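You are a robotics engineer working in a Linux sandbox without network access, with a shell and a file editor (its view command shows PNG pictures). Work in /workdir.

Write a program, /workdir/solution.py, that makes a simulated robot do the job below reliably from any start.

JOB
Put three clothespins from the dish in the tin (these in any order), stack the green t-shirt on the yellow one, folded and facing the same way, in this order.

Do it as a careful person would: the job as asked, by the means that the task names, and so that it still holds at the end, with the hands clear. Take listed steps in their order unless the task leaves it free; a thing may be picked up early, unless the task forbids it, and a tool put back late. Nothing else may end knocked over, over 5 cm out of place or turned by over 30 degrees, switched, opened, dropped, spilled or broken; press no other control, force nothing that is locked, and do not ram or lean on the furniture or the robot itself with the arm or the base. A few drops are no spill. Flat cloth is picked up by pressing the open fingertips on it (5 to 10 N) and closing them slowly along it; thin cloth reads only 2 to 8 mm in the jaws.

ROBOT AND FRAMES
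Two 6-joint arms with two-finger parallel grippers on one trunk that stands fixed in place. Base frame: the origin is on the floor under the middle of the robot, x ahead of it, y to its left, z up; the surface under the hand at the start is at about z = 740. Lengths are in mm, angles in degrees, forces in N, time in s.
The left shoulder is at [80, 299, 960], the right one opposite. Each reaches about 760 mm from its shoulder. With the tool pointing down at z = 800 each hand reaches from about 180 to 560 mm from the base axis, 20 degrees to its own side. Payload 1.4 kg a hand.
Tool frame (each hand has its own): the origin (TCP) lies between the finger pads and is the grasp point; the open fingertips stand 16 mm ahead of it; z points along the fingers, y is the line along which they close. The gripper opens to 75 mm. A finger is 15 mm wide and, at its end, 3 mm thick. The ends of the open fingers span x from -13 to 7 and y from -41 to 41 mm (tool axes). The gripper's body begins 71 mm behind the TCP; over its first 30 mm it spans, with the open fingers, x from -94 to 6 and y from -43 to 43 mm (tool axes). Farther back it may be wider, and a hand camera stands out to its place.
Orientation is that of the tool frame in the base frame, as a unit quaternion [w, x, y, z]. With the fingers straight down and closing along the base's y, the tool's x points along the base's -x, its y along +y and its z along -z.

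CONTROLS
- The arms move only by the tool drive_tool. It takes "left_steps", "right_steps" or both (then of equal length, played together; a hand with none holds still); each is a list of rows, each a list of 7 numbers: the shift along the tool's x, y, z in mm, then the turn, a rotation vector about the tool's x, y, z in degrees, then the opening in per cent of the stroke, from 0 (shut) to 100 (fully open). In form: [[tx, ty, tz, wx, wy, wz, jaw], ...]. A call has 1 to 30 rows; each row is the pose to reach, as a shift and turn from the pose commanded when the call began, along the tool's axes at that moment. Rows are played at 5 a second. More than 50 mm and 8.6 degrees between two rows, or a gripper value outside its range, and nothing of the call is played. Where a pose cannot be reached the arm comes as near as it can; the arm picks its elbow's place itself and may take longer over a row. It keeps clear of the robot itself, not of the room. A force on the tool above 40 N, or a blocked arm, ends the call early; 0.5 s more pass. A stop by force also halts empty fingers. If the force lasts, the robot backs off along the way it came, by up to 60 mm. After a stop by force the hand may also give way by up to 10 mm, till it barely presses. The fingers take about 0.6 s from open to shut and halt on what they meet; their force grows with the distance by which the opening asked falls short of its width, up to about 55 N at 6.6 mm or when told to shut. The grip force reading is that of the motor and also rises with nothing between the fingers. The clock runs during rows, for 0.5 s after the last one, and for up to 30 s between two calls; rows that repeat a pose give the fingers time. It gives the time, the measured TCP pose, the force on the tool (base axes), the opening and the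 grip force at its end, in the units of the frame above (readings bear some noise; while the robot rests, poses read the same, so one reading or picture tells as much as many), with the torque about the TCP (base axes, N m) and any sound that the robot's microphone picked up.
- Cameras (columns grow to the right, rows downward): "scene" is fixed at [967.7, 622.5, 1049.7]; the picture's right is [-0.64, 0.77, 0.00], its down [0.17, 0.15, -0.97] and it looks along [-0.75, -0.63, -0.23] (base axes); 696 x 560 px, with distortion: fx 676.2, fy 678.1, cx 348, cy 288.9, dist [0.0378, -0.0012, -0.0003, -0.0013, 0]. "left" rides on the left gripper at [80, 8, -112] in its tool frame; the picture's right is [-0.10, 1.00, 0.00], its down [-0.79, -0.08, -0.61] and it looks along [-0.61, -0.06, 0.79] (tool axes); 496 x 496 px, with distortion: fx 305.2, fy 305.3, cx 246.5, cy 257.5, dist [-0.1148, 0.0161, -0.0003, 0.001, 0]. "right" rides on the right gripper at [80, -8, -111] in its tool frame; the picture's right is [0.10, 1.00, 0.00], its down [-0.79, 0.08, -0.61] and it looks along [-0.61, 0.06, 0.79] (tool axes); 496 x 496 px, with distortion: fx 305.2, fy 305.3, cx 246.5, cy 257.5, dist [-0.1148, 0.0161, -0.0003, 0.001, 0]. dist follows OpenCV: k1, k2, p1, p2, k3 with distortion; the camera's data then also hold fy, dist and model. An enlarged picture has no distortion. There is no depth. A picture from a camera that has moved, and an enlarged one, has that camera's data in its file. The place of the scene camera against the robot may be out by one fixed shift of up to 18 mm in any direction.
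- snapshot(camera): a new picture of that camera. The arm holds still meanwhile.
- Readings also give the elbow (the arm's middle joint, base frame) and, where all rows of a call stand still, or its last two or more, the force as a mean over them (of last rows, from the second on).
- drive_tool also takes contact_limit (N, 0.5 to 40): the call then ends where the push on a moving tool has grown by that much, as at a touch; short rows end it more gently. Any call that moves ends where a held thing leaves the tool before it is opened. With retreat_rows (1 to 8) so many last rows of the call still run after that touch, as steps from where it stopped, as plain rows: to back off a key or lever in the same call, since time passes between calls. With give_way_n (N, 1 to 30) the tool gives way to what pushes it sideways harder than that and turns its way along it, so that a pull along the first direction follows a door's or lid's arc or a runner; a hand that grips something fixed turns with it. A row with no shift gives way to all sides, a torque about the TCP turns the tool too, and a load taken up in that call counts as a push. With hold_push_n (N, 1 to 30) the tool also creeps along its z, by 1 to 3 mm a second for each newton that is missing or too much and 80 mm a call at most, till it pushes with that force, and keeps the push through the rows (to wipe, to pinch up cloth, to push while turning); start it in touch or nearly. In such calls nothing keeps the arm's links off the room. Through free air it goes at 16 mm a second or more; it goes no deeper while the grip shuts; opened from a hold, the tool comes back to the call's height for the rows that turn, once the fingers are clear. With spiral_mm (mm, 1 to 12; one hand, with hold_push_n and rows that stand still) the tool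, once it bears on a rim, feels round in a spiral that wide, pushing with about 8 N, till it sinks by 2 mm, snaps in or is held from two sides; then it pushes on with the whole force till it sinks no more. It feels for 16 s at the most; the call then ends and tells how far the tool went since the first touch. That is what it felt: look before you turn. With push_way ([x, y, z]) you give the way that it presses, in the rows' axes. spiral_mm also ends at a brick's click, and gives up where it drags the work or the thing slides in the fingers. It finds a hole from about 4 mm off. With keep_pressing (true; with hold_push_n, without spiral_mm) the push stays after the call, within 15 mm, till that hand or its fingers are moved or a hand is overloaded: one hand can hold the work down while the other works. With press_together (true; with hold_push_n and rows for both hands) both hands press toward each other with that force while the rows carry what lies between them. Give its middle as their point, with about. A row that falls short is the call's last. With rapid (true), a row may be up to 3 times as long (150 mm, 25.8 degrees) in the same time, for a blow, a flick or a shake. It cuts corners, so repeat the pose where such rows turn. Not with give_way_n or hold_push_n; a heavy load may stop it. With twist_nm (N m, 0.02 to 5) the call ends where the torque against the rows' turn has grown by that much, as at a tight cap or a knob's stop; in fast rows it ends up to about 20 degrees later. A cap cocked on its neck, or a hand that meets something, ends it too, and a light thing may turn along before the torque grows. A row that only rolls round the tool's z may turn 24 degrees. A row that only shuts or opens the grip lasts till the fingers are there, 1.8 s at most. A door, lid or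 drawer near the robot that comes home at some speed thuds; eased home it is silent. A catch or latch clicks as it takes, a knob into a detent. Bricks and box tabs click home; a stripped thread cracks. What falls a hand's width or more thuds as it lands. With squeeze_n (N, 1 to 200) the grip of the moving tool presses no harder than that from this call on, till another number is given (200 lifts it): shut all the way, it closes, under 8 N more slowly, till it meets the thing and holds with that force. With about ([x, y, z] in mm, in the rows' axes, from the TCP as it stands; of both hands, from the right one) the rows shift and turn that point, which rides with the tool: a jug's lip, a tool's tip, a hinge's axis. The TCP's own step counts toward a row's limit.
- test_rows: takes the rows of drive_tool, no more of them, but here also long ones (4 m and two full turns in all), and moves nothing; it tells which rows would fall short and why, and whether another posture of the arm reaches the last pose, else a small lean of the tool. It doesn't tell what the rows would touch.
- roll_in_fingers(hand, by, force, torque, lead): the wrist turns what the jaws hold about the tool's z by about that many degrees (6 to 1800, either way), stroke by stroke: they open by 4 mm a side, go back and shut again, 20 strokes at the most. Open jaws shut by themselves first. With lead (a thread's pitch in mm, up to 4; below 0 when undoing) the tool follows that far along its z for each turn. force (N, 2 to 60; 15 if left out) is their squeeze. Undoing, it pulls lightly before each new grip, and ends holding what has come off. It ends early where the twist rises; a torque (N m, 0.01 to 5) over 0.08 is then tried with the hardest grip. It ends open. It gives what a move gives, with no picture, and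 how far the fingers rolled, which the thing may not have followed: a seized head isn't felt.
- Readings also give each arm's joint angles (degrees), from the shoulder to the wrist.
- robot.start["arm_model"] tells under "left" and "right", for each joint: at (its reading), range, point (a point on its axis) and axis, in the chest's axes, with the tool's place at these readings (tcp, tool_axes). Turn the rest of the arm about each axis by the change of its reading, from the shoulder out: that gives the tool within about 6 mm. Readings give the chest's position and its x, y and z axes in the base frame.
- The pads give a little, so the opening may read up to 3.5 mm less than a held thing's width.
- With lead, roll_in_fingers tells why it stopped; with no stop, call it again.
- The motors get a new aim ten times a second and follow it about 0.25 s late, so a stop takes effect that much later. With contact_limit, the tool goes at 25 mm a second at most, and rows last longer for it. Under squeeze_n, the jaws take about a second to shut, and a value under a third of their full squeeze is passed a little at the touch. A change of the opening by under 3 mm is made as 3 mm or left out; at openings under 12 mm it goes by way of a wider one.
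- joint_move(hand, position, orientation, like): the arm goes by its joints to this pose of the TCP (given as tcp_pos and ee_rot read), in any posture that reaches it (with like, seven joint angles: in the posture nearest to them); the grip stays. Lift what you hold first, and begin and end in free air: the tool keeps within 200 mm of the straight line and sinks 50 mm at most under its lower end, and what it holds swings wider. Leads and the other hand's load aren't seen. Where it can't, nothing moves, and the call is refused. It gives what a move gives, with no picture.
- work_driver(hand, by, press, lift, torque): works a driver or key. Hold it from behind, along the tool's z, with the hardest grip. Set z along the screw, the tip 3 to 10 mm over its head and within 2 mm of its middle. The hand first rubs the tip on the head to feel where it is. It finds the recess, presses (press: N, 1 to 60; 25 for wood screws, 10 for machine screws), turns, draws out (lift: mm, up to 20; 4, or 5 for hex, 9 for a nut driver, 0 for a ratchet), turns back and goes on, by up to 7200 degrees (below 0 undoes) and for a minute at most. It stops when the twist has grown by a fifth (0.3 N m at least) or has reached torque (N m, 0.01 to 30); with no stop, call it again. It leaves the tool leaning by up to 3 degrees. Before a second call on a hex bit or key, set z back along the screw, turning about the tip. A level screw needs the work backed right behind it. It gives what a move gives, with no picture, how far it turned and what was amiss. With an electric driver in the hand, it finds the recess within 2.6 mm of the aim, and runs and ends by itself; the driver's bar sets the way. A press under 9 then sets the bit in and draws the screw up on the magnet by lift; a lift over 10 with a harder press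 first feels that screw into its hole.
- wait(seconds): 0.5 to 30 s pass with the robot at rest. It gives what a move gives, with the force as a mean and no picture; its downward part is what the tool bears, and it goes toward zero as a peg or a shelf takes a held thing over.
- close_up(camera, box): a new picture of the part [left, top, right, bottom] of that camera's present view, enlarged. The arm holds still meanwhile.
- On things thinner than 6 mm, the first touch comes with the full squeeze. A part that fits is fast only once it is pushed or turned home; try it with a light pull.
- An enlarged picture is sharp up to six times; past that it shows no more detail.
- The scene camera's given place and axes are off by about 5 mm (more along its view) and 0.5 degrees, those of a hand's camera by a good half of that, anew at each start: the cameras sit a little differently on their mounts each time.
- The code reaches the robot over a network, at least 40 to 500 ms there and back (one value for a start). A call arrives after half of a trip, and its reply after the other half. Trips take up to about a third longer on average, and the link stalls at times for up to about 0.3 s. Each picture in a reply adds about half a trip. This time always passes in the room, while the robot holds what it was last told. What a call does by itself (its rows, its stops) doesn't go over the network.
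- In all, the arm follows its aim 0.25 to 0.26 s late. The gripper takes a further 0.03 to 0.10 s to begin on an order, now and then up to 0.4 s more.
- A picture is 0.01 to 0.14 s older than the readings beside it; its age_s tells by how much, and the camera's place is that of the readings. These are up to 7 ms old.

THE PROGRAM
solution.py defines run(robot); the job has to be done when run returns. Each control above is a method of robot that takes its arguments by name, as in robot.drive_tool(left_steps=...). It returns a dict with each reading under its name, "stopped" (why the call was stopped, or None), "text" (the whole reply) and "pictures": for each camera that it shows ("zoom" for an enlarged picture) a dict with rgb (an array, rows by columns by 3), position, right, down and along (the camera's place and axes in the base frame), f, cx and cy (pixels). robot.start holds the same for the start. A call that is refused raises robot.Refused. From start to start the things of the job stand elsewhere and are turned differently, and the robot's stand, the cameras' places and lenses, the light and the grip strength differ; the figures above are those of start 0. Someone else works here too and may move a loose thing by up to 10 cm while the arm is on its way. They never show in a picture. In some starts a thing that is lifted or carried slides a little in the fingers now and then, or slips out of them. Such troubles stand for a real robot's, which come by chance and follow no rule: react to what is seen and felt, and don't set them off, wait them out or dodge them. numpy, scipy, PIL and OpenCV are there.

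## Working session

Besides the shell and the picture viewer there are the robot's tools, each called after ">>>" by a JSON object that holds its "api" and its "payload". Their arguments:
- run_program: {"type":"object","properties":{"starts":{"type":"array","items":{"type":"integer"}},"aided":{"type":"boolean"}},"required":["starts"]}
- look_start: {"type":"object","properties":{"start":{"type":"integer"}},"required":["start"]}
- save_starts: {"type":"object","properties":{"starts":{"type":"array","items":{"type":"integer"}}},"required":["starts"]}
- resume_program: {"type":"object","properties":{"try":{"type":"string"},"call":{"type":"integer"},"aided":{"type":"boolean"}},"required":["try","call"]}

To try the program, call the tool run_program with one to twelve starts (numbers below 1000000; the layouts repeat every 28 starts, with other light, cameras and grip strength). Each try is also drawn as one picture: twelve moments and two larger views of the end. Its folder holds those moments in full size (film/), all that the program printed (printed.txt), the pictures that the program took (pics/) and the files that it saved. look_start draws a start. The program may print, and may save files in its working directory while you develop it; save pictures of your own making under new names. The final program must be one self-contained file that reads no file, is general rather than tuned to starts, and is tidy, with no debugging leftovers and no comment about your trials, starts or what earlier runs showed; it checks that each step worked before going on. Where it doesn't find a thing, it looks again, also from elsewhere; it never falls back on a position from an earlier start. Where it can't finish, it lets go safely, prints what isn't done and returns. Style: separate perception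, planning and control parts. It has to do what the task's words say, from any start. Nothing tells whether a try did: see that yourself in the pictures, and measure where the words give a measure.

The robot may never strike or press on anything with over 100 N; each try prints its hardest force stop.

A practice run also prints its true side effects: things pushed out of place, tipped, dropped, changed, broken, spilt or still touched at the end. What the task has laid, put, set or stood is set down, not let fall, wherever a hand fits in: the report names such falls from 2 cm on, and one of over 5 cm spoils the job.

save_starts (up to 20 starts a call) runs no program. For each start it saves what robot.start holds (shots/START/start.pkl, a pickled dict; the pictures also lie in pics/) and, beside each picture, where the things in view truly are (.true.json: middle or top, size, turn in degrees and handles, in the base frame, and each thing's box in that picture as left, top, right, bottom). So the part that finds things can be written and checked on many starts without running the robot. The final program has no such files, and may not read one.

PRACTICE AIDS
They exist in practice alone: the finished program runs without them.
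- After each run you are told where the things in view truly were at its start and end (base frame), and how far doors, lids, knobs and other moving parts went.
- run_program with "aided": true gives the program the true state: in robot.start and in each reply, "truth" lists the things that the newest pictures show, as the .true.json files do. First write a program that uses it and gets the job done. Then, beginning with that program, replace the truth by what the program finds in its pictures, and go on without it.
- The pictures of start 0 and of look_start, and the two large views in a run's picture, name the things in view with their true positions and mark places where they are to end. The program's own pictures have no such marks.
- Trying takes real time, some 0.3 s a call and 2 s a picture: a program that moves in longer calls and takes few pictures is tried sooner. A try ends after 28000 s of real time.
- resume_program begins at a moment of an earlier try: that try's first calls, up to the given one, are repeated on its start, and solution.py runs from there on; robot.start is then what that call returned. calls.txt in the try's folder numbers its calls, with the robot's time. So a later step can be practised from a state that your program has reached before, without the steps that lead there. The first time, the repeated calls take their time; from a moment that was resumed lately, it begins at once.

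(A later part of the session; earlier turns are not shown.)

```bash
cd /workdir; cat src/20_view* src/30_ground*
```

```text
# ----------------------------------------------------------------------------
# Perception: pictures, colours and the cameras' true aim
# ----------------------------------------------------------------------------

def gripper_parts(opening):
    """Corner points of the two fingers and of the gripper's body, in the tool's axes."""
    parts = [np.array([[x, y, z] for x in (-94, 6) for y in (-52, 52) for z in (-66, -110)], float)]
    for side in (-1, 1):
        inner = side * opening / 2
        parts.append(np.array([[x, inner + side * y, z] for z, xs, thickness in
                               ((TIP_AHEAD, (-13, 7), 3), (-71, (-60, 8), 21))
                               for x in xs for y in (0, thickness)]))
    return parts


class View:
    """One picture of a hand camera, with the tool pose at which it was taken."""

    def __init__(self, hand, picture, point, axes, joints, opening):
        self.hand, self.rgb = hand, picture["rgb"]
        self.point, self.axes, self.joints = point, axes, joints
        self.read_position = np.array(picture["position"], float)
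        self.read_frame = np.column_stack([picture["right"], picture["down"], picture["along"]])
        self.position, self.frame = self.read_position, self.read_frame
        self.focal = np.array([picture["f"], picture.get("fy", picture["f"])])
        self.centre = np.array([picture["cx"], picture["cy"]])
        self.distortion = np.array(picture.get("dist", np.zeros(5)), float)
        self.clear = self._clear_of_gripper(opening)
        self.table_colour = self._colours = None

    def _clear_of_gripper(self, opening):
        clear = np.ones(self.rgb.shape[:2], np.uint8)
        for part in gripper_parts(opening):
            corners = self.pixels(part @ self.axes.T + self.point).round().astype(np.int32)
            cv2.fillConvexPoly(clear, cv2.convexHull(corners), 0)
        clear = cv2.erode(clear, disc(8))
        clear[:2] = clear[-2:] = 0
        clear[:, :2] = clear[:, -2:] = 0
        return clear > 0

    def aim(self, error, slack=None):
        """Corrects the camera's pose for the wrist's pitch, yaw and roll error and its mount."""
        before_roll = self.axes @ turn("z", SIDE[self.hand] * self.joints[-1])
        shift = twist(before_roll @ (error[:3] if slack is None else error[:3] + slack))
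        self.frame = shift @ self.read_frame
        self.position = self.point + shift @ (self.read_position - self.point + self.axes @ error[3:6])
        return self

    def rays(self, pixels):
        matrix = np.array([[self.focal[0], 0, self.centre[0]], [0, self.focal[1], self.centre[1]], [0, 0, 1]])
        flat = cv2.undistortPoints(np.float64(pixels).reshape(-1, 1, 2), matrix, self.distortion)
        return np.column_stack([flat.reshape(-1, 2), np.ones(len(flat))])

    def hit(self, rays, z):
        """Where rays (camera axes) meet a level plane."""
        way = rays @ self.frame.T
        return self.position[:2] + way[:, :2] * ((z - self.position[2]) / np.minimum(way[:, 2], -0.02))[:, None]

    def pixels(self, points):
        local = (points - self.position) @ self.frame
        flat = local[..., :2] / np.maximum(local[..., 2:], 1.0)
        radius = np.minimum((flat ** 2).sum(-1, keepdims=True), 3.0)
        return flat * (1 + self.distortion[0] * radius + self.distortion[1] * radius ** 2) * self.focal + self.centre

    def find_table_colour(self):
        smooth = self.rgb.astype(np.float32) + 4
        red, blue = np.log(smooth[..., 0] / smooth[..., 1]), np.log(smooth[..., 2] / smooth[..., 1])
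        wood = self.clear & (red > -0.02) & (red < 0.36) & (blue < -0.12) & (blue > -0.58)
        if wood.sum() < 500:
            return np.array([190.0, 168.0, 125.0])
        wood &= smooth[..., 1] > 0.8 * np.percentile(smooth[wood, 1], 85)
        return np.median(smooth[wood], axis=0)

    def colours(self):
        """Redness, blueness and brightness of each pixel, measured against the table top."""
        if self._colours is None:
            if self.table_colour is None:
                self.table_colour = self.find_table_colour()
            shade = (cv2.GaussianBlur(self.rgb.astype(np.float32), (0, 0), 0.8) + 4) / self.table_colour
            self._colours = np.log(shade[..., 0] / shade[..., 1]), np.log(shade[..., 2] / shade[..., 1]), shade[..., 1]
        return self._colours

    def mask(self, colour):
        red, blue, light = self.colours()
        found = {
            "green": lambda: (red < -0.24) & (blue < 0.12),
            "red": lambda: red > 0.5,
            "blue": lambda: (red < -0.2) & (blue > 0.22) & (light > 0.33),
            "yellow": lambda: (blue < -0.3) & (red > -0.1) & (red < 0.12 - 0.12 * blue) & (light > 0.4),
            "grey": lambda: (red > -0.19) & (red < 0.03) & (blue > 0.085) & (light > 0.4),
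            "wood": lambda: (np.abs(red) < 0.12) & (blue > -0.25) & (blue < 0.13) & (light > 0.45),
        }[colour]()
        return found & self.clear


def blobs(mask, least_area=20):
    """The connected parts of a mask, largest first."""
    count, labels, stats, _ = cv2.connectedComponentsWithStats(mask.astype(np.uint8))
    order = sorted(range(1, count), key=lambda k: -stats[k, cv2.CC_STAT_AREA])
    return [labels == k for k in order if stats[k, cv2.CC_STAT_AREA] >= least_area]


def disc(radius):
    size = 2 * int(round(radius)) + 1
    return cv2.getStructuringElement(cv2.MORPH_ELLIPSE, (size, size))


def grown(mask, radius):
    return cv2.dilate(mask.astype(np.uint8), disc(radius)) > 0


def shrunk(mask, radius):
    return cv2.erode(mask.astype(np.uint8), disc(radius)) > 0


def outline_of(mask):
    contours, _ = cv2.findContours(mask.astype(np.uint8), cv2.RETR_EXTERNAL, cv2.CHAIN_APPROX_NONE)
    return max(contours, key=cv2.contourArea)[:, 0]


def filled(mask):
    result = np.zeros(mask.shape, np.uint8)
    contours, _ = cv2.findContours(mask.astype(np.uint8), cv2.RETR_EXTERNAL, cv2.CHAIN_APPROX_NONE)
    cv2.drawContours(result, contours, -1, 1, -1)
    return result > 0


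COMPASS = np.array([heading(a) for a in range(0, 360, 15)])
LANDMARKS = {"blue": (TABLE_Z + 2, TABLE_Z + 8), "yellow": (TABLE_Z + 28, TABLE_Z + 38)}
TABLE_DEPTH = 830.0
EDGE_BANDS = {"near": (120.0, 400.0), "far": (680.0, 1500.0)}


class Sighting:
    """The outline of the dish (blue) or of the pile's top shirt (yellow) in one view."""

    def __init__(self, view, colour, mask):
        self.view, self.colour = view, colour
        hidden = grown(~view.clear | view.mask("green"), 4)
        hull = cv2.convexHull(outline_of(mask))[:, 0]
        self.rays = view.rays(hull)
        free = ~hidden[hull[:, 1], hull[:, 0]]
        valid = free[(view.hit(self.rays, LANDMARKS[colour][1]) @ COMPASS.T).argmax(0)]
        self.valid = valid[:12] & valid[12:]

    def extents(self):
        """How far the thing reaches in each compass direction."""
        return np.min([(self.view.hit(self.rays, z) @ COMPASS.T).max(0) for z in LANDMARKS[self.colour]], axis=0)

    def middles(self):
        extents = self.extents()
        return (extents[:12] - extents[12:]) / 2

    def widths(self):
        extents = self.extents()
        return extents[:12] + extents[12:]


def sight(view, colour):
    """The dish or the yellow shirt in a view, told by colour and size."""
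    mask = view.mask(colour)
    if colour == "blue":
        mask = (mask | (view.mask("red") & grown(mask, 6))) & ~grown(shrunk(view.mask("yellow"), 2), 25)
        mask = shrunk(grown(mask, 2), 2)
    for blob in blobs(grown(shrunk(mask, 1), 1), 300)[:3]:
        flat = view.hit(view.rays(outline_of(blob)), LANDMARKS[colour][1])
        area, middle = cv2.contourArea(flat.astype(np.float32)), flat.mean(0)
        least, most = (7000, 30000) if colour == "blue" else (14000, 70000)
        if least < area < most and 250 < middle[0] < 800:
            return Sighting(view, colour, blob)
    return None


def table_edges(view):
    """Rays to the table's near and far edge, as far as the view shows them."""
    wood = view.mask("wood")
    rim = np.zeros(wood.shape, np.uint8)
    for blob in blobs(grown(shrunk(wood, 2), 2), 1500):
        cv2.polylines(rim, [outline_of(blob)], True, 1)
    rim[grown(~view.clear, 3)] = 0
    rows, columns = np.nonzero(rim)
    if len(rows) < 50:
        return {}
    rays = view.rays(np.column_stack([columns, rows]))
    flat = view.hit(rays, TABLE_Z)
    rng, edges = np.random.default_rng(0), {}
    for name, (least, most) in EDGE_BANDS.items():
        band = np.flatnonzero((flat[:, 0] > least) & (flat[:, 0] < most))
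        if len(band) < 80:
            continue
        first, second = rng.choice(band, (2, 300))
        run = flat[first] - flat[second]
        lengthwise = (np.abs(run[:, 1]) > 120) & (np.abs(run[:, 0]) < 0.3 * np.abs(run[:, 1]))
        if not lengthwise.any():
            continue
        planes = np.cross(rays[first], rays[second])[lengthwise]
        planes /= np.linalg.norm(planes, axis=1, keepdims=True)
        offsets = planes @ rays.T * view.focal[0]
        beyond = np.minimum((offsets > 4).mean(1), (offsets < -4).mean(1))
        support = (np.abs(offsets[:, band]) < 1.0) & (beyond < 0.04)[:, None]
        best = band[support[support.sum(1).argmax()]]
        if len(best) >= 80:
            best = best[np.argsort(flat[best, 1])]
            edges[name] = np.array([rays[part].mean(0) for part in np.array_split(best, 6)])
    return edges


class Calibration:
    """What is wrong with the hand cameras' read poses, found from the table's edges, dish and pile."""

    ERROR_SPREAD = np.array([4.0, 4.0, 4.0, 2.5, 2.5, 2.5])
    SLACK = 0.3

    def __init__(self, views):
        self.error = {hand: np.zeros(6) for hand in HANDS}
        self.table = None       # near edge, far edge and turn
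        self.sightings = [s for view in views for s in (sight(view, "blue"), sight(view, "yellow")) if s is not None]
        self.table_colour = {hand: np.median([v.table_colour for v in views if v.hand == hand], axis=0) for hand in HANDS}
        self._drop_partly_hidden()
        edges = [table_edges(view) for view in views]

        def misfit(x, scale):
            self.error = {"left": x[:6] * self.ERROR_SPREAD, "right": x[6:12] * self.ERROR_SPREAD}
            near = 260 + 100 * x[12]
            self.table = np.array([near, near + TABLE_DEPTH + 5 * x[13], 6 * x[14]])
            parts = []
            for k, view in enumerate(views):
                view.aim(self.error[view.hand], x[15 + 3 * k:18 + 3 * k] * self.SLACK)
                parts.append(self._edge_misfit(view, edges[k]))
            for colour in LANDMARKS:
                group = [s for s in self.sightings if s.colour == colour]
                if len(group) > 1:
                    middles, valid = np.array([s.middles() for s in group]), np.array([s.valid for s in group])
                    mean = (middles * valid).sum(0) / np.maximum(valid.sum(0), 1)
                    parts.append((middles - mean)[valid] / 2.0)
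            return np.concatenate([soft(np.concatenate(parts), scale), x])

        x = np.zeros(15 + 3 * len(views))
        for scale in (20.0, 4.0, 1.5):
            x = least_squares(misfit, x, args=(scale,), max_nfev=8).x
        self.residual = float(np.median(np.abs(misfit(x, 1.5)[:-len(x)])))

    def _drop_partly_hidden(self):
        for colour in LANDMARKS:
            group = [s for s in self.sightings if s.colour == colour]
            if len(group) > 2:
                widths = np.ma.array([s.widths() for s in group], mask=[~s.valid for s in group])
                usual = np.ma.median(widths, axis=0).filled(1.0)
                for s in group:
                    s.valid &= np.abs(s.widths() / usual - 1) < 0.15

    def _edge_misfit(self, view, edges):
        """How far, in half pixels, the seen edges lie from the table's."""
        parts = [np.zeros(0)]
        for name, rays in edges.items():
            anchor = np.array([self.table[0 if name == "near" else 1], 0.0, TABLE_Z])
            plane = unit(np.cross(anchor - view.position, np.append(heading(90 + self.table[2]), 0.0)))
            parts.append(rays @ view.frame.T @ plane * view.focal[0] * 2)
        return np.concatenate(parts)

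    def apply(self, view):
        """Aims a new view and tells it the table's colour."""
        view.table_colour = self.table_colour[view.hand]
        return view.aim(self.error[view.hand])

    def refine(self, view):
        """Aims a view of the table, with a last correction from the table's edges."""
        error, edges = self.error[view.hand], table_edges(self.apply(view))

        def misfit(x):
            view.aim(error, x * self.SLACK)
            return np.concatenate([soft(self._edge_misfit(view, edges), 3.0), x])

        misfit(least_squares(misfit, np.zeros(3), max_nfev=8).x)
        return view

    def near_edge(self, y):
        return self.table[0] - y * np.tan(np.radians(self.table[2]))


def soft(residuals, scale):
    """Residuals whose squares grow only slowly past scale, so that outliers count little."""
    return np.sign(residuals) * scale * np.sqrt(np.log1p((residuals / scale) ** 2))


# ----------------------------------------------------------------------------
# Perception: the shirt as seen from above
# ----------------------------------------------------------------------------

CELL = 2.0
GRID_ORIGIN = np.array([120.0, -660.0])
GRID = np.moveaxis(np.mgrid[0:410, 0:660], 0, -1) * CELL + GRID_ORIGIN


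def grid_points(cells):
    """Places on the table of cells given as (column, row)."""
    return np.asarray(cells)[..., ::-1] * CELL + GRID_ORIGIN


def grid_cells(points):
    return ((np.asarray(points) - GRID_ORIGIN) / CELL)[..., ::-1]


def grid_values(field, points):
    cells = np.round(grid_cells(points)).astype(int)
    return field[np.clip(cells[..., 1], 0, field.shape[0] - 1), np.clip(cells[..., 0], 0, field.shape[1] - 1)]


def from_above(view, image, z):
    """A picture or mask laid on the grid, as if all that it shows lay at one height."""
    points = np.dstack([GRID, np.full(GRID.shape[:2], z)])
    pixels = view.pixels(points).astype(np.float32)
    pixels[(points - view.position) @ view.frame[:, 2] < 30] = -9
    return cv2.remap(image.astype(np.float32), pixels[..., 0], pixels[..., 1], cv2.INTER_LINEAR)


def shirt_masks(view):
    """The green shirt with its print, and the print alone, in a picture."""
    green = view.mask("green")
    cloth = sum(blobs(grown(shrunk(green, 1), 1), 60), np.zeros(green.shape, int)) > 0
    beside, emblem = grown(cloth, 3), np.zeros(green.shape, bool)
    for blob in blobs(view.mask("red"), 12):
        rim = grown(blob, 2) & ~blob & view.clear
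        if beside[rim].mean() > 0.35:
            emblem |= blob
    return filled(shrunk(grown(cloth | emblem, 2), 2)), emblem


def find_shirt(views, z):
    """The silhouette of the shirt on a level plane, or None; for each place the nearest cameras count the most."""
    cloth, emblem, seen = (np.zeros(GRID.shape[:2]) for _ in range(3))
    for view in views:
        clear, green, red = np.moveaxis(from_above(view, np.dstack([view.clear, *shirt_masks(view)]), z), -1, 0)
        weight = (clear > 0.99) * np.exp(-np.linalg.norm(GRID - view.position[:2], axis=-1) / 70)
        cloth += weight * green
        emblem += weight * red
        seen += weight
    parts = blobs(grown(shrunk(cloth > 0.6 * seen, 2), 2), 1500)
    if not parts:
        return None
    mask = filled(shrunk(grown(parts[0], 2), 2))
    return Silhouette(mask, mask & (emblem > 0.5 * seen), seen == 0)


class Silhouette:
    """The shirt on the grid, with its red print and the cells that no view showed."""

    def __init__(self, mask, emblem, unseen):
        self.mask, self.emblem, self.unseen = mask, emblem, unseen
        self.area = mask.sum() * CELL ** 2
        self.middle = GRID[mask].mean(0)
        self.outline = grid_points(outline_of(mask))
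        inner, outer = (cv2.distanceTransform(np.uint8(part), cv2.DIST_L2, 5) for part in (mask, ~mask))
        self.depth = cv2.GaussianBlur((inner - outer) * CELL, (0, 0), 1.5).astype(float)

    def tip(self, direction):
        """The outline's farthest point in a direction."""
        return self.outline[(self.outline @ direction).argmax()]

    def inside(self, tip, distance):
        """The place that lies deepest in the cloth at some distance from a tip."""
        ring = tip + distance * np.array([heading(a) for a in range(0, 360, 5)])
        return ring[grid_values(self.depth, ring).argmax()]

    def edge(self, start, way):
        """Where a line from a place on the shirt leaves it."""
        line = start + way * np.arange(300)[:, None]
        on_cloth = line[grid_values(self.mask, line)]
        if not len(on_cloth):
            raise Failure("the t-shirt does not lie as it should")
        return on_cloth[-1]

    def nearest(self, point):
        return self.outline[np.linalg.norm(self.outline - point, axis=1).argmin()]

    def shows_print(self):
        return self.emblem.sum() * CELL ** 2 > 500

    def box(self, yaw):
        """The box round the shirt, with small peaks left out."""
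        axes = np.array([heading(yaw), heading(yaw + 90)])
        least, most = np.percentile(self.outline @ axes.T, (2, 98), axis=0)
        return Box((least + most) / 2 @ axes, yaw, most - least, None)


SHIRT_LENGTH = 425.0
HALF_SHIRT = np.array([(16, 0), (0, 55), (38, 152), (65, 222), (165, 192), (165, 152), (SHIRT_LENGTH, 146)], float)


def shirt_outline(spacing):
    """Evenly spaced points round the flat shirt, along and across from its collar."""
    corners = np.concatenate([HALF_SHIRT, HALF_SHIRT[::-1] * [1, -1]])
    lengths = np.append(0, np.cumsum(np.linalg.norm(np.diff(corners, axis=0), axis=1)))
    return np.column_stack([np.interp(np.arange(0, lengths[-1], spacing), lengths, part) for part in corners.T])


class Flat(namedtuple("Flat", "collar yaw")):
    """The place of a shirt that lies flat; yaw points from its collar to its hem."""

    OUTLINE = shirt_outline(15.0)

    def axes(self):
        return np.array([heading(self.yaw), heading(self.yaw + 90)])

    def place(self, along, across):
        return self.collar + np.array([along, across]) @ self.axes()

    def outline(self):
        return self.collar + self.OUTLINE @ self.axes()

    def corner(self, shirt, part, side):
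        """The tip of a sleeve or a corner of the hem, on the left (1) or the right (-1) side."""
        place, way = {"sleeve": ((80, 215), (-0.4, 1.0)), "hem": ((SHIRT_LENGTH, 146), (1.0, 0.8))}[part]
        near = shirt.outline[np.linalg.norm(shirt.outline - self.place(place[0], side * place[1]), axis=1) < 110]
        if not len(near):
            raise Failure("the t-shirt does not lie as it should")
        return near[(near @ (np.multiply(way, (1, side)) @ self.axes())).argmax()]


def fit_flat(shirt, start=0.0, yaws=range(0, 360, 20)):
    """The flat shirt whose outline, from a start below the collar on, fits a silhouette best, and its mean misfit."""
    part = Flat.OUTLINE[:, 0] >= start

    def misfit(x):
        cells = grid_cells(Flat(x[:2], x[2]).outline()[part]).T[::-1]
        return map_coordinates(shirt.depth, cells, order=1, mode="nearest")

    fits = []
    for yaw in yaws:
        hem = shirt.tip(heading(yaw)) @ heading(yaw) - 10
        body = shirt.outline[shirt.outline @ heading(yaw) > hem - 120] @ heading(yaw + 90)
        collar = heading(yaw) * (hem - SHIRT_LENGTH) + heading(yaw + 90) * (body.min() + body.max()) / 2
        x = least_squares(lambda x: soft(misfit(x), 8.0), [*collar, yaw], x_scale=[3, 3, 1], max_nfev=25).x
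        fits.append((Flat(x[:2], wrap(x[2])), float(np.abs(misfit(x)).mean())))
    return min(fits, key=lambda fit: fit[1])


# ----------------------------------------------------------------------------
# Perception: the shirt as it hangs
# ----------------------------------------------------------------------------

def sample(view, image, points):
    """The values that a picture or mask has where the view shows some points; 0 outside of it."""
    pixels = np.round(view.pixels(points)).astype(int)
    inside = np.all((pixels >= 0) & (pixels < image.shape[::-1]), axis=-1)
    inside &= (points - view.position) @ view.frame[:, 2] > 30
    pixels = pixels * inside[..., None]
    return image[pixels[..., 1], pixels[..., 0]] * inside


def lowest_height(view, holder):
    """How far down the shirt hangs from a hand, by one view from the side; None if it is not in view."""
    across = np.append(normal_of(unit(holder[:2] - view.position[:2])), 0.0)
    drop, side = np.mgrid[0:640:3, -150:150:3]
    points = holder + side[..., None] * across - drop[..., None] * UP
    parts = blobs(sample(view, shirt_masks(view)[0], points), 60)
    return points[parts[0], 2].min() if parts else None


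def lowest_corner(views, holder, height, depth=24.0):
    """The place some way above the lowest point of the hanging shirt, carved out by several views, or None."""
    offsets = np.moveaxis(np.mgrid[-140:140:4, -140:140:4, -64:100:4], 0, -1)
    points = at_height(holder, height) + offsets
    solid, seen = np.ones(points.shape[:3], bool), np.zeros(points.shape[:3], int)
    for view in views:
        clear = sample(view, view.clear, points)
        solid &= sample(view, grown(shirt_masks(view)[0], 3), points) | ~clear
        seen += clear
    cloud = points[solid & (seen == len(views))]
    if len(cloud) < 60:
        return None
    cloud = cloud[np.argsort(cloud[:, 2], kind="stable")]
    tip = cloud[5:25][np.linalg.norm(cloud[5:25, None] - cloud[:40], axis=-1).sum(1).argmin()]
    near = cloud[(np.linalg.norm(cloud[:, :2] - tip[:2], axis=1) < 28) & (cloud[:, 2] < tip[2] + depth)]
    return at_height(near.mean(0), tip[2] + depth - 6)
```

```bash
cd /workdir; cat src/40_plan*
```

```text
# ----------------------------------------------------------------------------
# Planning: poses of the hands, and the place to spread the shirt
# ----------------------------------------------------------------------------

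# Place, lean and camera direction of the left and the right hand for surveying the table.
FIRST_VIEWPOINTS = ((((300, 170, 1060), 12, 0), ((300, -170, 1060), 12, 0)),
                    (((360, 330, 980), 0, -25), ((340, -330, 1000), 0, 0)),
                    (((400, 200, 930), 0, 35), ((380, -200, 950), 5, -45)),
                    (((380, 400, 1000), 10, -10), ((520, -330, 1070), 25, 0)),
                    (((300, 280, 1000), 20, 5), ((300, -60, 1040), 15, 30)))
MORE_VIEWPOINTS = ((((330, 460, 1020), 10, 0), ((330, -460, 1020), 10, 0)),
                   (((430, 140, 1040), 25, 20), ((430, -140, 1040), 25, -20)))
ARMS_APART = 175.0


def looking(hand, point, lean=0.0, yaw=None):
    return Step(np.array(point, float), tool_axes(bearing(hand, point), lean, yaw), STROKE)


def holding(hand, point, lean, roll=0.0):
    """A shut hand that leans away from its arm's base."""
    return Step(np.array(point, float), tool_axes(bearing(hand, point), lean) @ turn("z", roll), 0.0)


def facing(hand, spot, z, distance, lean, swing=0.0):
    """A hand whose camera looks from the side at what hangs over a spot."""
    toward = bearing(hand, spot) - SIDE[hand] * swing
    axes = tool_axes(toward, lean)
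    return Step(at_height(spot - heading(toward) * distance, z) - axes @ CAMERA, axes, STROKE)


def tips_at(spot, z, axes, opening=0.0):
    return Step(at_height(spot, z) - TIP_AHEAD * axes[:, 2], axes, opening)


def resting_on(spot, z, axes, opening):
    """The fingertips over a spot, with their lowest corner at a height."""
    return tips_at(spot, z - 7 * min(axes[2, 0], 0) + abs(axes[2, 1]) * opening / 2, axes, opening)


def shifted(step, shift, opening=None):
    return Step(step.point + shift, step.axes, step.opening if opening is None else opening)


def hand_points(step):
    """Points all over the outside of a gripper and its camera."""
    shares = np.linspace(0, 1, 9)[:, None, None]
    points = [(finger[:4] + shares * (finger[4:] - finger[:4])).reshape(-1, 3) for finger in gripper_parts(step.opening)[1:]]
    points.append([(x, y * half_width, z) for x in (-94, -44, 6) for y in (-1, 0, 1)
                   for z, half_width in ((-71, 43), (-101, 44), (-115, 54))])
    points.append(CAMERA + np.array([[x, y, z] for x in (-20, 20) for y in (-28, 28) for z in (-20, 20)]))
    return np.concatenate(points) @ step.axes.T + step.point


def is_free(hand, step, boxes, margin=8.0, other_arm=None):
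    """Whether the arm can go down to a step without touching any of the boxes or nearing the other arm."""
    if not all(reachable(hand, step.point + rise * UP, step.axes, 2) for rise in (0, 30)):
        return False
    if other_arm is not None and np.linalg.norm(arm_points(hand, step)[:, None] - other_arm, axis=-1).min() < ARMS_APART:
        return False
    points = hand_points(step)
    return not any(np.any((box.distance(points) < margin) & (points[:, 2] < box.top + margin)) for box in boxes)


Pinch = namedtuple("Pinch", "step spot cost")


def plan_pinch(hand, start, inward, opening, yaw, play, boxes, deepest=48, least_lean=-12, other_arm=None):
    """The handiest pose with both fingertips level, as near to a start as it can be; None if there is none."""
    choices = sorted((abs(off) + abs(lean), yaw + off, lean)
                     for off in range(-play, play + 1, 5) for lean in range(least_lean, 52, 3))
    for depth in range(0, deepest + 1, 4):
        spot = start + inward * depth
        for cost, toward, lean in choices:
            step = resting_on(spot, TABLE_Z, tool_axes(toward, lean), opening)
            if is_free(hand, step, boxes, other_arm=other_arm):
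                return Pinch(step, spot, cost + 4 * depth)
    return None


def plan_tip_pinch(hand, shirt, tip, boxes, deepest=48, other_arm=None):
    spot = shirt.inside(tip, 16)
    return plan_pinch(hand, spot, unit(spot - tip), 40.0, bearing(hand, spot), 45, boxes, deepest, other_arm=other_arm)


def plan_pair(shirt, tips, boxes, deepest):
    """Pinches at two tips, for the left and the right hand, with the arms clear of each other; None if there are none."""
    tips, pinches, other_arm = dict(zip(HANDS, tips)), {}, None
    if tips["left"][1] < tips["right"][1] - 80:
        return None
    for hand in sorted(HANDS, key=lambda hand: -tips[hand][0]):
        pinches[hand] = plan_tip_pinch(hand, shirt, tips[hand], boxes, deepest, other_arm)
        if pinches[hand] is None:
            return None
        other_arm = arm_points(hand, pinches[hand].step)
    return pinches


def helpful_holds(shirt):
    """The holds that bring the shirt nearer to lying flat and face down, best first, as a name and two tips.

    A shirt that hangs from a diagonal is laid as a triangle whose far tip is a sleeve. From there it is taken
    by the sleeves or by a side, and at last by the hem, with its back toward the robot.
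    """
    flat, misfit = fit_flat(shirt)
    if misfit < 21 and shirt.area > 110000:
        r = -1 if shirt.shows_print() else 1
        holds = (("hem", ("hem", r), ("hem", -r)), ("sleeves", ("sleeve", r), ("sleeve", -r)),
                 ("side", ("sleeve", r), ("hem", r)), ("side", ("hem", -r), ("sleeve", -r)))
        return [(name, [flat.corner(shirt, *corner) for corner in corners]) for name, *corners in holds]
    body, misfit = fit_flat(shirt, 270, (-20, 0, 20))
    if misfit < 7.5 and abs(body.yaw) < 35:
        return [("hem", [body.corner(shirt, "hem", side) for side in (1, -1)])]
    left, right = (shirt.tip(heading(angle)) for angle in (115, -115))
    if np.linalg.norm(left - right) < 360:
        return []
    far = shirt.tip(normal_of(unit(left - right)) * -1)
    if (left - far) @ normal_of(unit(left - right)) < 130:
        return [("ends", [left, right])]
    by_sleeves, by_side = sorted(([left, far], [far, right]), key=lambda tips: -np.linalg.norm(tips[0] - tips[1]))
    holds = [("sleeves", by_sleeves), ("side", by_side)]
    return holds if shirt.shows_print() else holds[::-1]


def plan_hold(shirt, boxes):
    """The name and the pinches of the best hold that the hands reach, or None."""
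    holds = helpful_holds(shirt)
    for deepest in (24, 48):
        for name, tips in holds:
            pinches = plan_pair(shirt, tips, boxes, deepest * (2 if name == "hem" else 1))
            if pinches is not None:
                return name, pinches
    return None


def plan_pick_up(shirt, boxes, skip=0):
    """A hand and a pinch at one of the tips that stand out the most."""
    tips = []
    for tip in sorted((shirt.tip(way) for way in COMPASS), key=lambda tip: -np.linalg.norm(tip - shirt.middle)):
        if all(np.linalg.norm(tip - other) > 40 for other in tips):
            tips.append(tip)
    plans = []
    for tip in tips:
        for hand in HANDS:
            pinch = plan_tip_pinch(hand, shirt, tip, boxes, 8)
            if pinch is not None:
                askew = abs(wrap(angle_of(tip - shirt.middle) - bearing(hand, tip)))
                plans.append((pinch.cost + max(askew - 90, 0) / 2 - np.linalg.norm(tip - shirt.middle), hand, pinch))
    if not plans:
        raise Failure("no hand reaches the t-shirt")
    return sorted(plans, key=lambda plan: plan[0])[skip % len(plans)][1:]


def plan_pin_grip(pin, boxes):
    """A hand and its most upright pose across a pin."""
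    for lean in range(0, 40, 2):
        for hand in HANDS:
            toward = bearing(hand, pin.middle)
            for yaw in sorted((pin.yaw, pin.yaw + 180), key=lambda yaw: abs(wrap(yaw - toward))):
                step = resting_on(pin.middle, TABLE_Z + 5.5, tool_axes(toward, lean, yaw), 40.0)
                if is_free(hand, step, boxes, 3.0):
                    return hand, step
    raise Failure("no hand reaches a clothespin")


def plan_pin_place(hand, tin, number):
    """The pose that sets a pin across the tin, beside the others."""
    spot = tin.place((-27, 27, 0)[number % 3], 0)
    toward = bearing(hand, spot)
    yaw = toward + wrap(tin.yaw + 90 - toward, 180)
    return tips_at(spot, TABLE_Z + 7 + 3 * (number >= 2), tool_axes(toward, 0, yaw))


def plan_bed(scene):
    """Where the spread shirt has the most room, with its collar at the table's near edge."""
    def cost(flat):
        outline = flat.outline()
        lacking = [3 * (16 - scene.tin.distance(outline).min()), (16 - scene.dish.distance(outline).min()) / 2,
                   0.3 * (scene.lane()[0] + 20 - outline[:, 1].min()), 0.4 * (235 - flat.collar[0])]
        lacking += [np.linalg.norm(flat.place(SHIRT_LENGTH, SIDE[hand] * 60) - arm_base(hand)) - 675 for hand in HANDS]
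        if scene.basket is not None:
            lacking.append(0.8 * (80 - scene.basket.distance(outline).min()))
        return np.square(np.maximum(lacking, 0)).sum() + flat.yaw ** 2 / 2 + (flat.collar[1] - scene.lane_middle() / 2) ** 2 / 400

    right, left = scene.lane()
    return min((Flat(np.array([max(scene.calibration.near_edge(y) - 38, 195) + ahead, y]), yaw) for ahead in (0, 20, 40)
                for y in np.arange(right + 130, left - 200, 4) for yaw in range(-8, 9, 2)), key=cost)


def hold_fold(middle, z, yaw, gap, opening=0.0):
    """Both hands at the corners of a packet's fold, leaning toward each other."""
    return {hand: tips_at(middle + heading(yaw + 90) * SIDE[hand] * gap / 2, z, tool_axes(yaw - SIDE[hand] * 90, 29), opening)
            for hand in HANDS}


def plan_lay_on_pile(pile, gap):
    """The way of the hands that sets a hanging packet's collar on the pile's far end and draws its fold to the near end."""
    return [hold_fold(pile.place(ahead - 98, 0), pile.top + height, pile.yaw, gap)
            for ahead, height in ((205, 262), (205, 225), (176, 186), (92, 112), (25, 42), (0, 14))]


def plan_pile_shift(pile, gap):
    """The shift toward the lane that brings the pile within the reach of both hands."""
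    for distance in range(0, 260, 5):
        shift = heading(93) * distance
        try:
            for steps in plan_lay_on_pile(pile._replace(middle=pile.middle + shift), gap):
                for hand, step in steps.items():
                    within_reach(hand, step.point, step.axes)
        except Failure:
            continue
        return shift
    raise Failure("the pile is out of reach")
```

```bash
cd /workdir; cat src/35_things* src/50_control* src/55_skills*
```

```text
# ----------------------------------------------------------------------------
# Perception: tin, dish, pins, pile and basket
# ----------------------------------------------------------------------------

TIN = Box(None, None, (127.0, 107.0), TABLE_Z + 45)
DISH = Box(None, None, (168.0, 108.0), TABLE_Z + 8)
PIN = Box(None, None, (78.0, 18.0), TABLE_Z + 20)
PILE = Box(None, None, (203.0, 178.0), TABLE_Z + 42)    # from the fold to the shoulders
BASKET = Box(None, None, (324.0, 254.0), TABLE_Z + 100)
WORKTOP = ((220, -620), (680, 620))


def edge_field(view, z, image, where):
    """Strength and doubled direction of an image's edges, as complex numbers on the grid."""
    layers = cv2.GaussianBlur(from_above(view, np.dstack([where, image]), z), (0, 0), 0.6)
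    slope = np.gradient(layers[..., 1:], axis=0) + 1j * np.gradient(layers[..., 1:], axis=1)
    strength = np.sqrt((np.abs(slope) ** 2).sum(-1)) + 1e-6
    return (slope ** 2).sum(-1) / strength / (strength + 0.08) * shrunk(layers[..., 0] > 0.99, 1)


def fit_outline(field, shape, region):
    """The box whose sides run along the most edges, and the mean strength of these."""
    length, width = shape.size
    along, across = (np.linspace(-0.4 * size, 0.4 * size, int(size / 2)) for size in shape.size)
    sides = np.array([(s * length / 2, t, 1) for s in (-1, 1) for t in across]
                     + [(t, s * width / 2, -1) for s in (-1, 1) for t in along])
    reach = int(np.hypot(length, width) / 2 / CELL) + 1
    allowed = np.all((GRID >= region[0]) & (GRID <= region[1]), axis=-1)
    window = tuple(slice(max(cells.min() - reach, 0), cells.max() + reach) for cells in np.nonzero(allowed))
    field = cv2.GaussianBlur(np.dstack([field.real, field.imag])[window].astype(np.float32), (0, 0), 1.0)

    def best_place(yaw):
        kernel = np.zeros((2 * reach + 1,) * 2, np.float32)
        cells = np.round(sides[:, :2] @ [heading(yaw), heading(yaw + 90)] / CELL).astype(int) + reach
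        np.add.at(kernel, tuple(cells.T), sides[:, 2] / len(sides))
        facing = cv2.transform(field, heading(2 * yaw)[None])
        scores = cv2.filter2D(facing, -1, kernel, borderType=cv2.BORDER_CONSTANT) * allowed[window]
        return float(scores.max()), yaw, int(scores.argmax())

    _, yaw, _ = max(best_place(yaw) for yaw in range(0, 180, 4))
    fit, yaw, cell = max(best_place(yaw + more) for more in np.arange(-3, 3.1, 0.75))
    return shape._replace(middle=GRID[window].reshape(-1, 2)[cell], yaw=wrap(yaw, 180)), fit


def find_container(views, shape, region, least_fit):
    """An open, plain-coloured container, by the edges that the views show at the height of its rim."""
    field = 0
    for view in views:
        coloured = sum(view.mask(colour) for colour in ("green", "red", "yellow", "blue"))
        plain = view.clear & ~grown(shrunk(coloured, 1), 3)
        field = field + edge_field(view, shape.top - 1, np.log(view.rgb + 8.0), plain)
    box, fit = fit_outline(field, shape, region)
    return box if fit > least_fit else None


def find_slab(views, colour, shape, region, least_fit):
    """A flat, oblong thing, by the outline of its colour."""
    z = TABLE_Z + 0.78 * (shape.top - TABLE_Z)
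    field = sum(edge_field(view, z, cv2.blur(np.float32(view.mask(colour)), (3, 3)), view.clear) for view in views)
    box, fit = fit_outline(field, shape, region)
    return box if fit > least_fit else None


def around(point, distance):
    return np.asarray(point)[:2] - distance, np.asarray(point)[:2] + distance


def find_pins(view):
    """The clothespins that a view shows whole and apart from one another."""
    pins, hidden, cloth = [], grown(~view.clear, 2), grown(view.mask("green"), 3)
    for blob in blobs(shrunk(grown(view.mask("red"), 1), 1), 40):
        flat = view.hit(view.rays(outline_of(blob)), PIN.top - 7).astype(np.float32)
        middle, size, _ = cv2.minAreaRect(flat)
        if (66 < max(size) < 100 and 12 < min(size) < 46 and 200 < middle[0] < 760
                and not (blob & hidden).any() and cloth[grown(blob, 2) & ~blob].mean() < 0.4):
            moments = cv2.moments(flat)
            yaw = angle_of([moments["mu20"] - moments["mu02"], 2 * moments["mu11"]]) / 2
            pins.append(PIN._replace(middle=np.array(middle), yaw=yaw))
    return pins


def pins_inside(view, tin):
    """How many pins' worth of red a view from above shows in the tin; a pin covers about 0.6 of its box."""
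    red = from_above(view, view.mask("red"), PIN.top - 4)
    return float(red[tin.distance(GRID) == 0].sum()) * CELL ** 2 / (0.6 * np.prod(PIN.size))


class Scene:
    """Where the things stand on the table."""

    def __init__(self, views):
        self.calibration = Calibration(views)
        self.tin = find_container(views, TIN, WORKTOP, 1.0)
        self.dish = find_slab(views, "blue", DISH, WORKTOP, 0.4)
        self.pile = find_slab(views, "yellow", PILE, WORKTOP, 0.3)
        behind = ((560 if self.pile is None else self.pile.middle[0] + 266, -640), (920, 640))
        self.basket = find_container(views, BASKET, behind, 0.3)

    def missing(self):
        return [name for name in ("tin", "dish", "pile") if getattr(self, name) is None]

    def obstacles(self):
        """What the fingers keep off: the things, with some room round tin and pile, and the drop at the table's edge."""
        pile = self.pile._replace(middle=self.pile.place(10, 0), size=np.add(self.pile.size, (26, 14)))
        tin = self.tin._replace(size=np.add(self.tin.size, 8), top=self.tin.top + 6)
        near, _, yaw = self.calibration.table
        drop = Box([near, 0] - heading(yaw) * 204, yaw, (400, 1600), TABLE_Z)
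        return [box for box in (tin, self.dish, pile, self.basket, drop) if box is not None]

    def lane(self):
        """The right and the left bound of the free table between pile and tin."""
        return self.pile.corners()[:, 1].max() + 10, self.tin.corners()[:, 1].min() - 5

    def lane_middle(self):
        return float(np.mean(self.lane()))


# ----------------------------------------------------------------------------
# Control
# ----------------------------------------------------------------------------

class Arms:
    """Moves the hands along routes of steps and keeps the newest readings."""

    ROW_SHIFT, ROW_TURN, MOST_ROWS, ROWS_A_SECOND = 49.0, 8.4, 30, 5

    def __init__(self, robot):
        self.robot, self.readings = robot, robot.start
        self.aim = {hand: Step(*self.pose(hand), self.opening(hand)) for hand in HANDS}

    def pose(self, hand):
        w, x, y, z = self.readings[hand + "_ee_rot"]
        return np.array(self.readings[hand + "_tcp_pos"], float), Rotation.from_quat([x, y, z, w]).as_matrix()

    def point(self, hand):
        return self.pose(hand)[0]

    def opening(self, hand):
        return float(self.readings[hand + "_grip_width"])

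    def view(self, hand):
        picture = self.robot.snapshot(camera=hand)["pictures"][hand]
        return View(hand, picture, *self.pose(hand), self.readings[hand + "_joint angles"], self.opening(hand))

    def step(self, hand, shift=(0, 0, 0), opening=None):
        """The hand's present aim, shifted or with another opening."""
        aim = self.aim[hand]
        return Step(aim.point + shift, aim.axes, aim.opening if opening is None else opening)

    def move(self, routes, speed=240.0, rest=0, **options):
        """Follows a route of steps with each hand, in time with one another."""
        rows = [{hand: self.aim[hand] for hand in routes}]
        for leg in zip(*routes.values()):
            goals = {hand: self._settled(hand, step) for hand, step in zip(routes, leg)}
            for row in self._between(rows[-1], goals, min(speed / self.ROWS_A_SECOND, self.ROW_SHIFT)):
                row = {hand: self._settled(hand, step) for hand, step in row.items()}
                rows += self._between(rows[-1], row, self.ROW_SHIFT)
        rows = rows[1:] + rows[-1:] * rest
        for first in range(0, len(rows), self.MOST_ROWS):
            self._play(rows[first:first + self.MOST_ROWS], options)

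    @staticmethod
    def _settled(hand, step):
        return step._replace(axes=within_reach(hand, step.point, step.axes))

    def _between(self, starts, goals, stride):
        turns = {hand: tilt_and_roll(hand, starts[hand], goals[hand]) for hand in goals}
        count = int(np.ceil(max(max(np.linalg.norm(goals[hand].point - starts[hand].point) / stride,
                                    np.linalg.norm(turns[hand]) / self.ROW_TURN, 1.0) for hand in goals) - 1e-6))
        return [{hand: Step(start.point + share * (goals[hand].point - start.point),
                            start.axes @ twist(share * turns[hand] * [1, 1, 0]) @ turn("z", share * turns[hand][2]),
                            start.opening + share * (goals[hand].opening - start.opening))
                 for hand, start in starts.items()} for share in np.arange(1, count + 1) / count]

    def _play(self, rows, options):
        steps = {}
        for hand in rows[0]:
            aim = self.aim[hand]
            steps[hand + "_steps"] = [
                [*((row[hand].point - aim.point) @ aim.axes).tolist(), *twist_between(aim.axes, row[hand].axes).tolist(),
                 float(np.clip(100 * row[hand].opening / STROKE, 0, 100))] for row in rows]
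        self.readings = self.robot.drive_tool(**steps, **options)
        trouble = self.readings["stopped"] or next((key for key in self.readings if "out of reach" in key), None)
        for hand, goal in rows[-1].items():
            if trouble:
                shut = self.aim[hand].opening == 0 and self.opening(hand) < 26
                goal = Step(*self.pose(hand), 0.0 if shut else self.opening(hand))
            self.aim[hand] = goal
        if trouble:
            raise Failure(f"a move was stopped: {trouble}")


class Worker:
    """The skills that the job is made of: looking, pinching, carrying and laying cloth."""

    PRESS = 5.5             # how far under the table's top a pinch is aimed
    LEAST_CLOTH = 0.8       # the thinnest grip that holds cloth

    def __init__(self, robot):
        self.arms = Arms(robot)
        self.troubles = (Failure, robot.Refused)
        self.scene = None

    # Looking

    def survey(self):
        """Looks over the table with both hands, from more places if something is not found."""
        views = [self.arms.view(hand) for hand in HANDS]
        for viewpoints in (FIRST_VIEWPOINTS, MORE_VIEWPOINTS):
            for pair in viewpoints:
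                self.arms.move({hand: [looking(hand, *pose)] for hand, pose in zip(HANDS, pair)}, rest=1)
                views += [self.arms.view(hand) for hand in HANDS]
            self.scene = Scene(views)
            if not self.scene.missing():
                return
        raise Failure("not found: " + ", ".join(self.scene.missing()))

    def view(self, hand):
        return self.scene.calibration.apply(self.arms.view(hand))

    def view_from(self, hand, point, lean=0.0, yaw=None):
        self.arms.move({hand: [looking(hand, point, lean, yaw)]}, rest=1)
        return self.scene.calibration.refine(self.arms.view(hand))

    def look_at_shirt(self, z=TABLE_Z + 5):
        """The shirt's silhouette, from over the lane and, where part of it is out of view, from further aside."""
        views = []
        for apart in (135, 300):
            for x, height, lean in ((290, 1060, 8), (480, 1050, 22)):
                self.arms.move({hand: [looking(hand, (x, self.scene.lane_middle() + SIDE[hand] * apart, height), lean, 0)]
                                for hand in HANDS}, rest=1)
                views += [self.scene.calibration.refine(self.arms.view(hand)) for hand in HANDS]
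            shirt = find_shirt(views, z)
            if shirt is not None and not (grown(shirt.mask, 3) & shirt.unseen).any():
                break
        if shirt is None:
            raise Failure("the green t-shirt is not to be seen")
        return shirt

    # Moving

    def level(self, hand, step):
        """The step to command so that the tool is truly turned as the step says."""
        joints = joint_angles(hand, step.point, step.axes)
        if joints is None:
            return step
        error = step.axes @ turn("z", SIDE[hand] * joints[-1]) @ self.scene.calibration.error[hand][:3]
        return step._replace(axes=twist(error).T @ step.axes)

    def aside(self, hand):
        return looking(hand, (300, SIDE[hand] * max(SIDE[hand] * self.scene.lane_middle() + 400, 385), 1000))

    def make_room(self, working):
        for hand in HANDS:
            if hand not in working and np.linalg.norm(self.arms.aim[hand].point - self.aside(hand).point) > 5:
                self.arms.move({hand: [self.aside(hand)]})

    def holders(self):
        return [hand for hand in HANDS if self.arms.aim[hand].opening == 0 and self.arms.opening(hand) > self.LEAST_CLOTH]

    def carry(self, routes, **options):
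        """Moves, and makes sure that nothing has slipped out of a hand."""
        before = self.holders()
        self.arms.move(routes, **options)
        if set(before) - set(self.holders()):
            raise Failure("the t-shirt slipped out of a hand")

    def carry_both(self, pairs, **options):
        self.carry({hand: [pair[hand] for pair in pairs] for hand in HANDS}, **options)

    def shut(self, routes):
        """Plays closing rows; cloth that gives way in the jaws may stop them, and then they are finished."""
        try:
            self.arms.move(routes)
        except Failure:
            self.arms.move({hand: [self.arms.step(hand, UP * dz, 0.0) for dz in (-3, 0, -3, 0)] for hand in routes})

    # Cloth on the table

    def pinch(self, pinches):
        """Pinches up the cloth with each hand; a hand that catches none tries once more, pressing harder."""
        if any(pinch is None for pinch in pinches.values()):
            raise Failure("a hand does not reach its place on the t-shirt")
        goals = {hand: self.level(hand, pinch.step) for hand, pinch in pinches.items()}
        self.make_room(goals)
        for heights, press in (((75, 45), self.PRESS), ((30, 45), self.PRESS + 4)):
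            self.arms.move({hand: [shifted(goal, UP * height) for height in heights] for hand, goal in goals.items()})
            self.press_and_close(goals, press)
            goals = {hand: goal for hand, goal in goals.items() if hand not in self.holders()}
            if not goals:
                return
        raise Failure("a pinch caught no cloth")

    def press_and_close(self, goals, press):
        """Presses the open fingertips on the cloth and closes them along it."""
        arms, routes = self.arms, {}
        arms.move({hand: [shifted(goal, -UP * press)] for hand, goal in goals.items()}, speed=90)
        for hand, goal in goals.items():
            ease = UP * np.clip(arms.point(hand)[2] - arms.aim[hand].point[2] - press, -4, 20)
            rub = goal.axes[:, 0] * [1.3, 1.3, 0]
            routes[hand] = [arms.step(hand, ease + rub * (-1) ** k, goal.opening * max(1 - k / 3, 0)) for k in range(1, 6)]
            routes[hand].append(arms.step(hand, ease + UP * 12, 0.0))
        self.shut(routes)

    def let_go(self, sweeps, opening=30.0):
        """Opens each hand a little, sweeps it off the cloth and draws it up and back."""
        arms, routes = self.arms, {}
        for hand, sweep in sweeps.items():
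            sweep, back = at_height(sweep, 0), arms.aim[hand].axes[:, 2] * [-1, -1, 0]
            sweep[0] = max(sweep[0], min(TRUNK_FRONT + 35 - arms.aim[hand].point[0], -5))
            routes[hand] = [arms.step(hand, shift, opening) for shift in (
                unit(sweep) * 3, unit(sweep) * 6, sweep * 0.6 + UP, sweep + UP * 2,
                sweep * 1.1 + UP * 32, sweep / 2 + UP * 170 + back * 90)]
        arms.move(routes)

    def fold_over(self, shifts, rise, end, sweep, opening, last_axes=None):
        """Carries the pinched cloth over in an arc and lets go."""
        routes = {}
        for hand, shift in shifts.items():
            start = self.arms.aim[hand]
            tips = start.point + TIP_AHEAD * start.axes[:, 2]
            turning = np.zeros(3) if last_axes is None else twist_between(start.axes, last_axes[hand])
            routes[hand] = []
            for phase in np.linspace(0, np.pi, 8)[1:]:
                share = (1 - np.cos(phase)) / 4 + phase / np.pi / 2
                height = rise * np.linalg.norm(shift) / 2 * np.sin(phase) + end * share
                routes[hand].append(tips_at(tips[:2] + shift * share, tips[2] + height, start.axes @ twist(turning * share)))
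        self.carry(routes, speed=170)
        self.let_go({hand: unit(shift) * sweep for hand, shift in shifts.items()}, opening)

    def push_pile(self, shift):
        """Slides the pile sideways with the open fingers of the right hand."""
        hand, box = "right", self.scene.pile
        way = box.axes()[1] * np.sign(shift @ box.axes()[1])
        start = box.middle - way * (box.size[1] / 2 + 7)
        stops = (start - way * 35, start + shift)
        poses = (tool_axes(angle_of(-way), lean) for lean in range(-8, 40, 2))
        axes = next((axes for axes in poses if all(is_free(hand, tips_at(stop, TABLE_Z + 8, axes), []) for stop in stops)), None)
        if axes is None:
            raise Failure("the pile is out of reach")

        def at(spot, height):
            return self.level(hand, tips_at(spot, TABLE_Z + height, axes, STROKE))

        self.make_room([hand])
        self.arms.move({hand: [at(stops[0], 190), at(stops[0], 60)]})
        self.arms.move({hand: [at(stops[0], 8), at(start - way * 5, 8), at(stops[1], 8)]}, speed=70, rest=1)
        self.arms.move({hand: [at(stops[1] - way * 25, 10), at(stops[1] - way * 30, 190)]})
        self.scene.pile = box._replace(middle=box.middle + shift)

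    # Cloth in the air

    def abreast(self, middle, z, gap, lean, roll=0.0, yaw=0.0):
        """Steps for both shut hands, side by side; roll turns them toward each other."""
        return {hand: holding(hand, at_height(middle + heading(yaw + 90) * SIDE[hand] * gap / 2, z), lean, SIDE[hand] * roll)
                for hand in HANDS}

    def carry_abreast(self, stations, **options):
        self.carry_both([self.abreast(*station) for station in stations], **options)

    def lift(self, middle, gap):
        """Raises both pinches clear of the table and brings the hands abreast."""
        goals = self.abreast(middle, 1000, gap, 30)
        rises = {hand: self.arms.step(hand, at_height((goals[hand].point - self.arms.aim[hand].point) * 0.3, 90)) for hand in HANDS}
        self.carry({hand: [rises[hand], goals[hand]] for hand in HANDS})

    def stretch(self, middle, z, gap, lean, roll=0.0):
        """Draws the hands apart till the cloth holds them back; gives the gap at which it is just taut."""
        while gap < 560:
            self.carry_abreast([(middle, z, gap, lean, roll)])
            reached = self.arms.point("left")[1] - self.arms.point("right")[1]
            if gap - reached > 7:
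                return reached - (gap - reached) / 4
            gap += 24
        raise Failure("the t-shirt does not come taut")

    def hanging_spot(self, hand):
        return np.array([450.0, np.clip(self.scene.lane_middle(), -50, 50) + 70 * SIDE[hand]])

    def hang_up(self, hand, pinch, shirt):
        """Lifts the shirt by one pinch, with the hand rolled so that the cloth hangs free of it."""
        self.pinch({hand: pinch})
        roll = np.clip(-angle_of(at_height(shirt.middle - pinch.spot, 0) @ pinch.step.axes), -108, 108)
        spot, length = self.hanging_spot(hand), 300 if shirt.area < 60000 else 440
        self.carry({hand: [self.arms.step(hand, at_height((shirt.middle - pinch.spot) * 0.4, 150)),
                           holding(hand, at_height((shirt.middle + spot) / 2, 850 + length * 0.7), 45, roll / 2),
                           holding(hand, at_height(spot, 980 + length), 80, roll)]})

    def find_lowest(self, holder):
        """Brings the hanging shirt's end before the free hand's camera; gives its height."""
        hand, spot = OTHER[holder], self.hanging_spot(holder)
        self.carry({hand: [facing(hand, spot, 1000, 330, 65)]}, rest=2)
        for _ in range(3):
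            low = lowest_height(self.view(hand), self.arms.point(holder))
            if low is not None and low < 1090:
                height = np.clip(low, 915, 1030)
                if height != low:
                    self.carry({holder: [self.arms.step(holder, UP * (height - low))]}, speed=160, rest=2)
                return height
            self.carry({holder: [self.arms.step(holder, -UP * 100)]}, speed=160, rest=3)
        raise Failure("no t-shirt is seen to hang from the hand")

    def take_lowest(self, holder):
        """Takes the hanging shirt's lowest corner with the free hand; gives the distance between the hands."""
        hand, spot, height = OTHER[holder], self.hanging_spot(holder), self.find_lowest(holder)
        for _ in range(3):
            views = []
            for swing in (-35, 28, 0):
                self.carry({hand: [facing(hand, spot, height, 280, 75, swing)]}, rest=1)
                views.append(self.view(hand))
            corner = lowest_corner(views, self.arms.point(holder), height)
            if corner is None:
                continue
            grip = self.level(hand, Step(corner, tool_axes(bearing(hand, corner), 98), STROKE))
            ahead = grip.axes[:, 2]
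            self.carry({hand: [shifted(grip, ahead * -90), shifted(grip, ahead * 4)]}, speed=130, rest=1)
            self.shut({hand: [shifted(grip, ahead * (6, 4)[k % 2], opening) for k, opening in enumerate((50, 25, 0, 0, 0))]})
            if hand in self.holders():
                return np.linalg.norm(self.arms.point(holder) - corner)
            self.carry({hand: [shifted(grip, ahead * distance) for distance in (-4, -10, -100)]})
        raise Failure("the t-shirt's lowest corner was not caught")

    def lay_toward(self, gap, depth, near, roll=0.0):
        """Sets the hanging shirt's end down in the lane and draws the hands toward the robot."""
        right, left = np.add(self.scene.lane(), (40, -55))
        far, narrow = min(near + depth + 50, 700), min(gap, left - right)
        y = np.clip(0, right + narrow / 2, left - narrow / 2)
        self.carry_abreast([(np.array([x, y]), TABLE_Z + height, width, lean, roll * share) for x, height, width, lean, share in (
            (far, depth + 70, gap, 80, 1), (far, depth - 15, gap, 75, 1), (far - 70, depth - 45, gap, 65, 1),
            (near + 110, 145, (gap + narrow) / 2, 30, 0.8), (near + 30, 80, narrow, 10, 0.6), (near, 32, narrow, 0, 0.5))], speed=200)
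        self.let_go({hand: (-10, 0) for hand in HANDS}, 36.0)

    def lay_away(self, gap, bed):
        """Sets the collar of a shirt that hangs by its hem on its bed and draws the hands away from the robot."""
        low = 32 if self.scene.dish.distance(bed.place(400, gap / 2)) < 28 else 20
        self.carry_abreast([(bed.place(along, 0), TABLE_Z + height, gap, lean, 0, bed.yaw) for along, height, lean in (
            (20, 440, 45), (30, 380, 40), (210, 200, 35), (345, 60, 35), (400, low, 35))], speed=200)
        self.let_go({hand: heading(bed.yaw) * 12 for hand in HANDS})

    def put_down(self):
        """Sets down whatever the hands hold, in the lane, and lifts them."""
        arms, holders = self.arms, self.holders()
        for hand in set(HANDS) - set(holders):
            arms.move({hand: [arms.step(hand, UP * 3, 40), arms.step(hand, UP * max(960 - arms.aim[hand].point[2], 6), 40)]})
        if not holders:
            return
        self.make_room(holders)
        if any(arms.aim[hand].point[2] > TABLE_Z + 50 for hand in holders):
            middle = np.array([470.0, self.scene.lane_middle()])
            high = max(1000.0, *(arms.aim[hand].point[2] for hand in holders))
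            stations = [self.abreast(middle, z, 200 * (len(holders) - 1), lean) for z, lean in ((high, 50), (TABLE_Z + 80, 10))]
            arms.move({hand: [station[hand] for station in stations] for hand in holders}, speed=180)
        self.let_go({hand: (-10, 0) for hand in holders}, 50.0)
```

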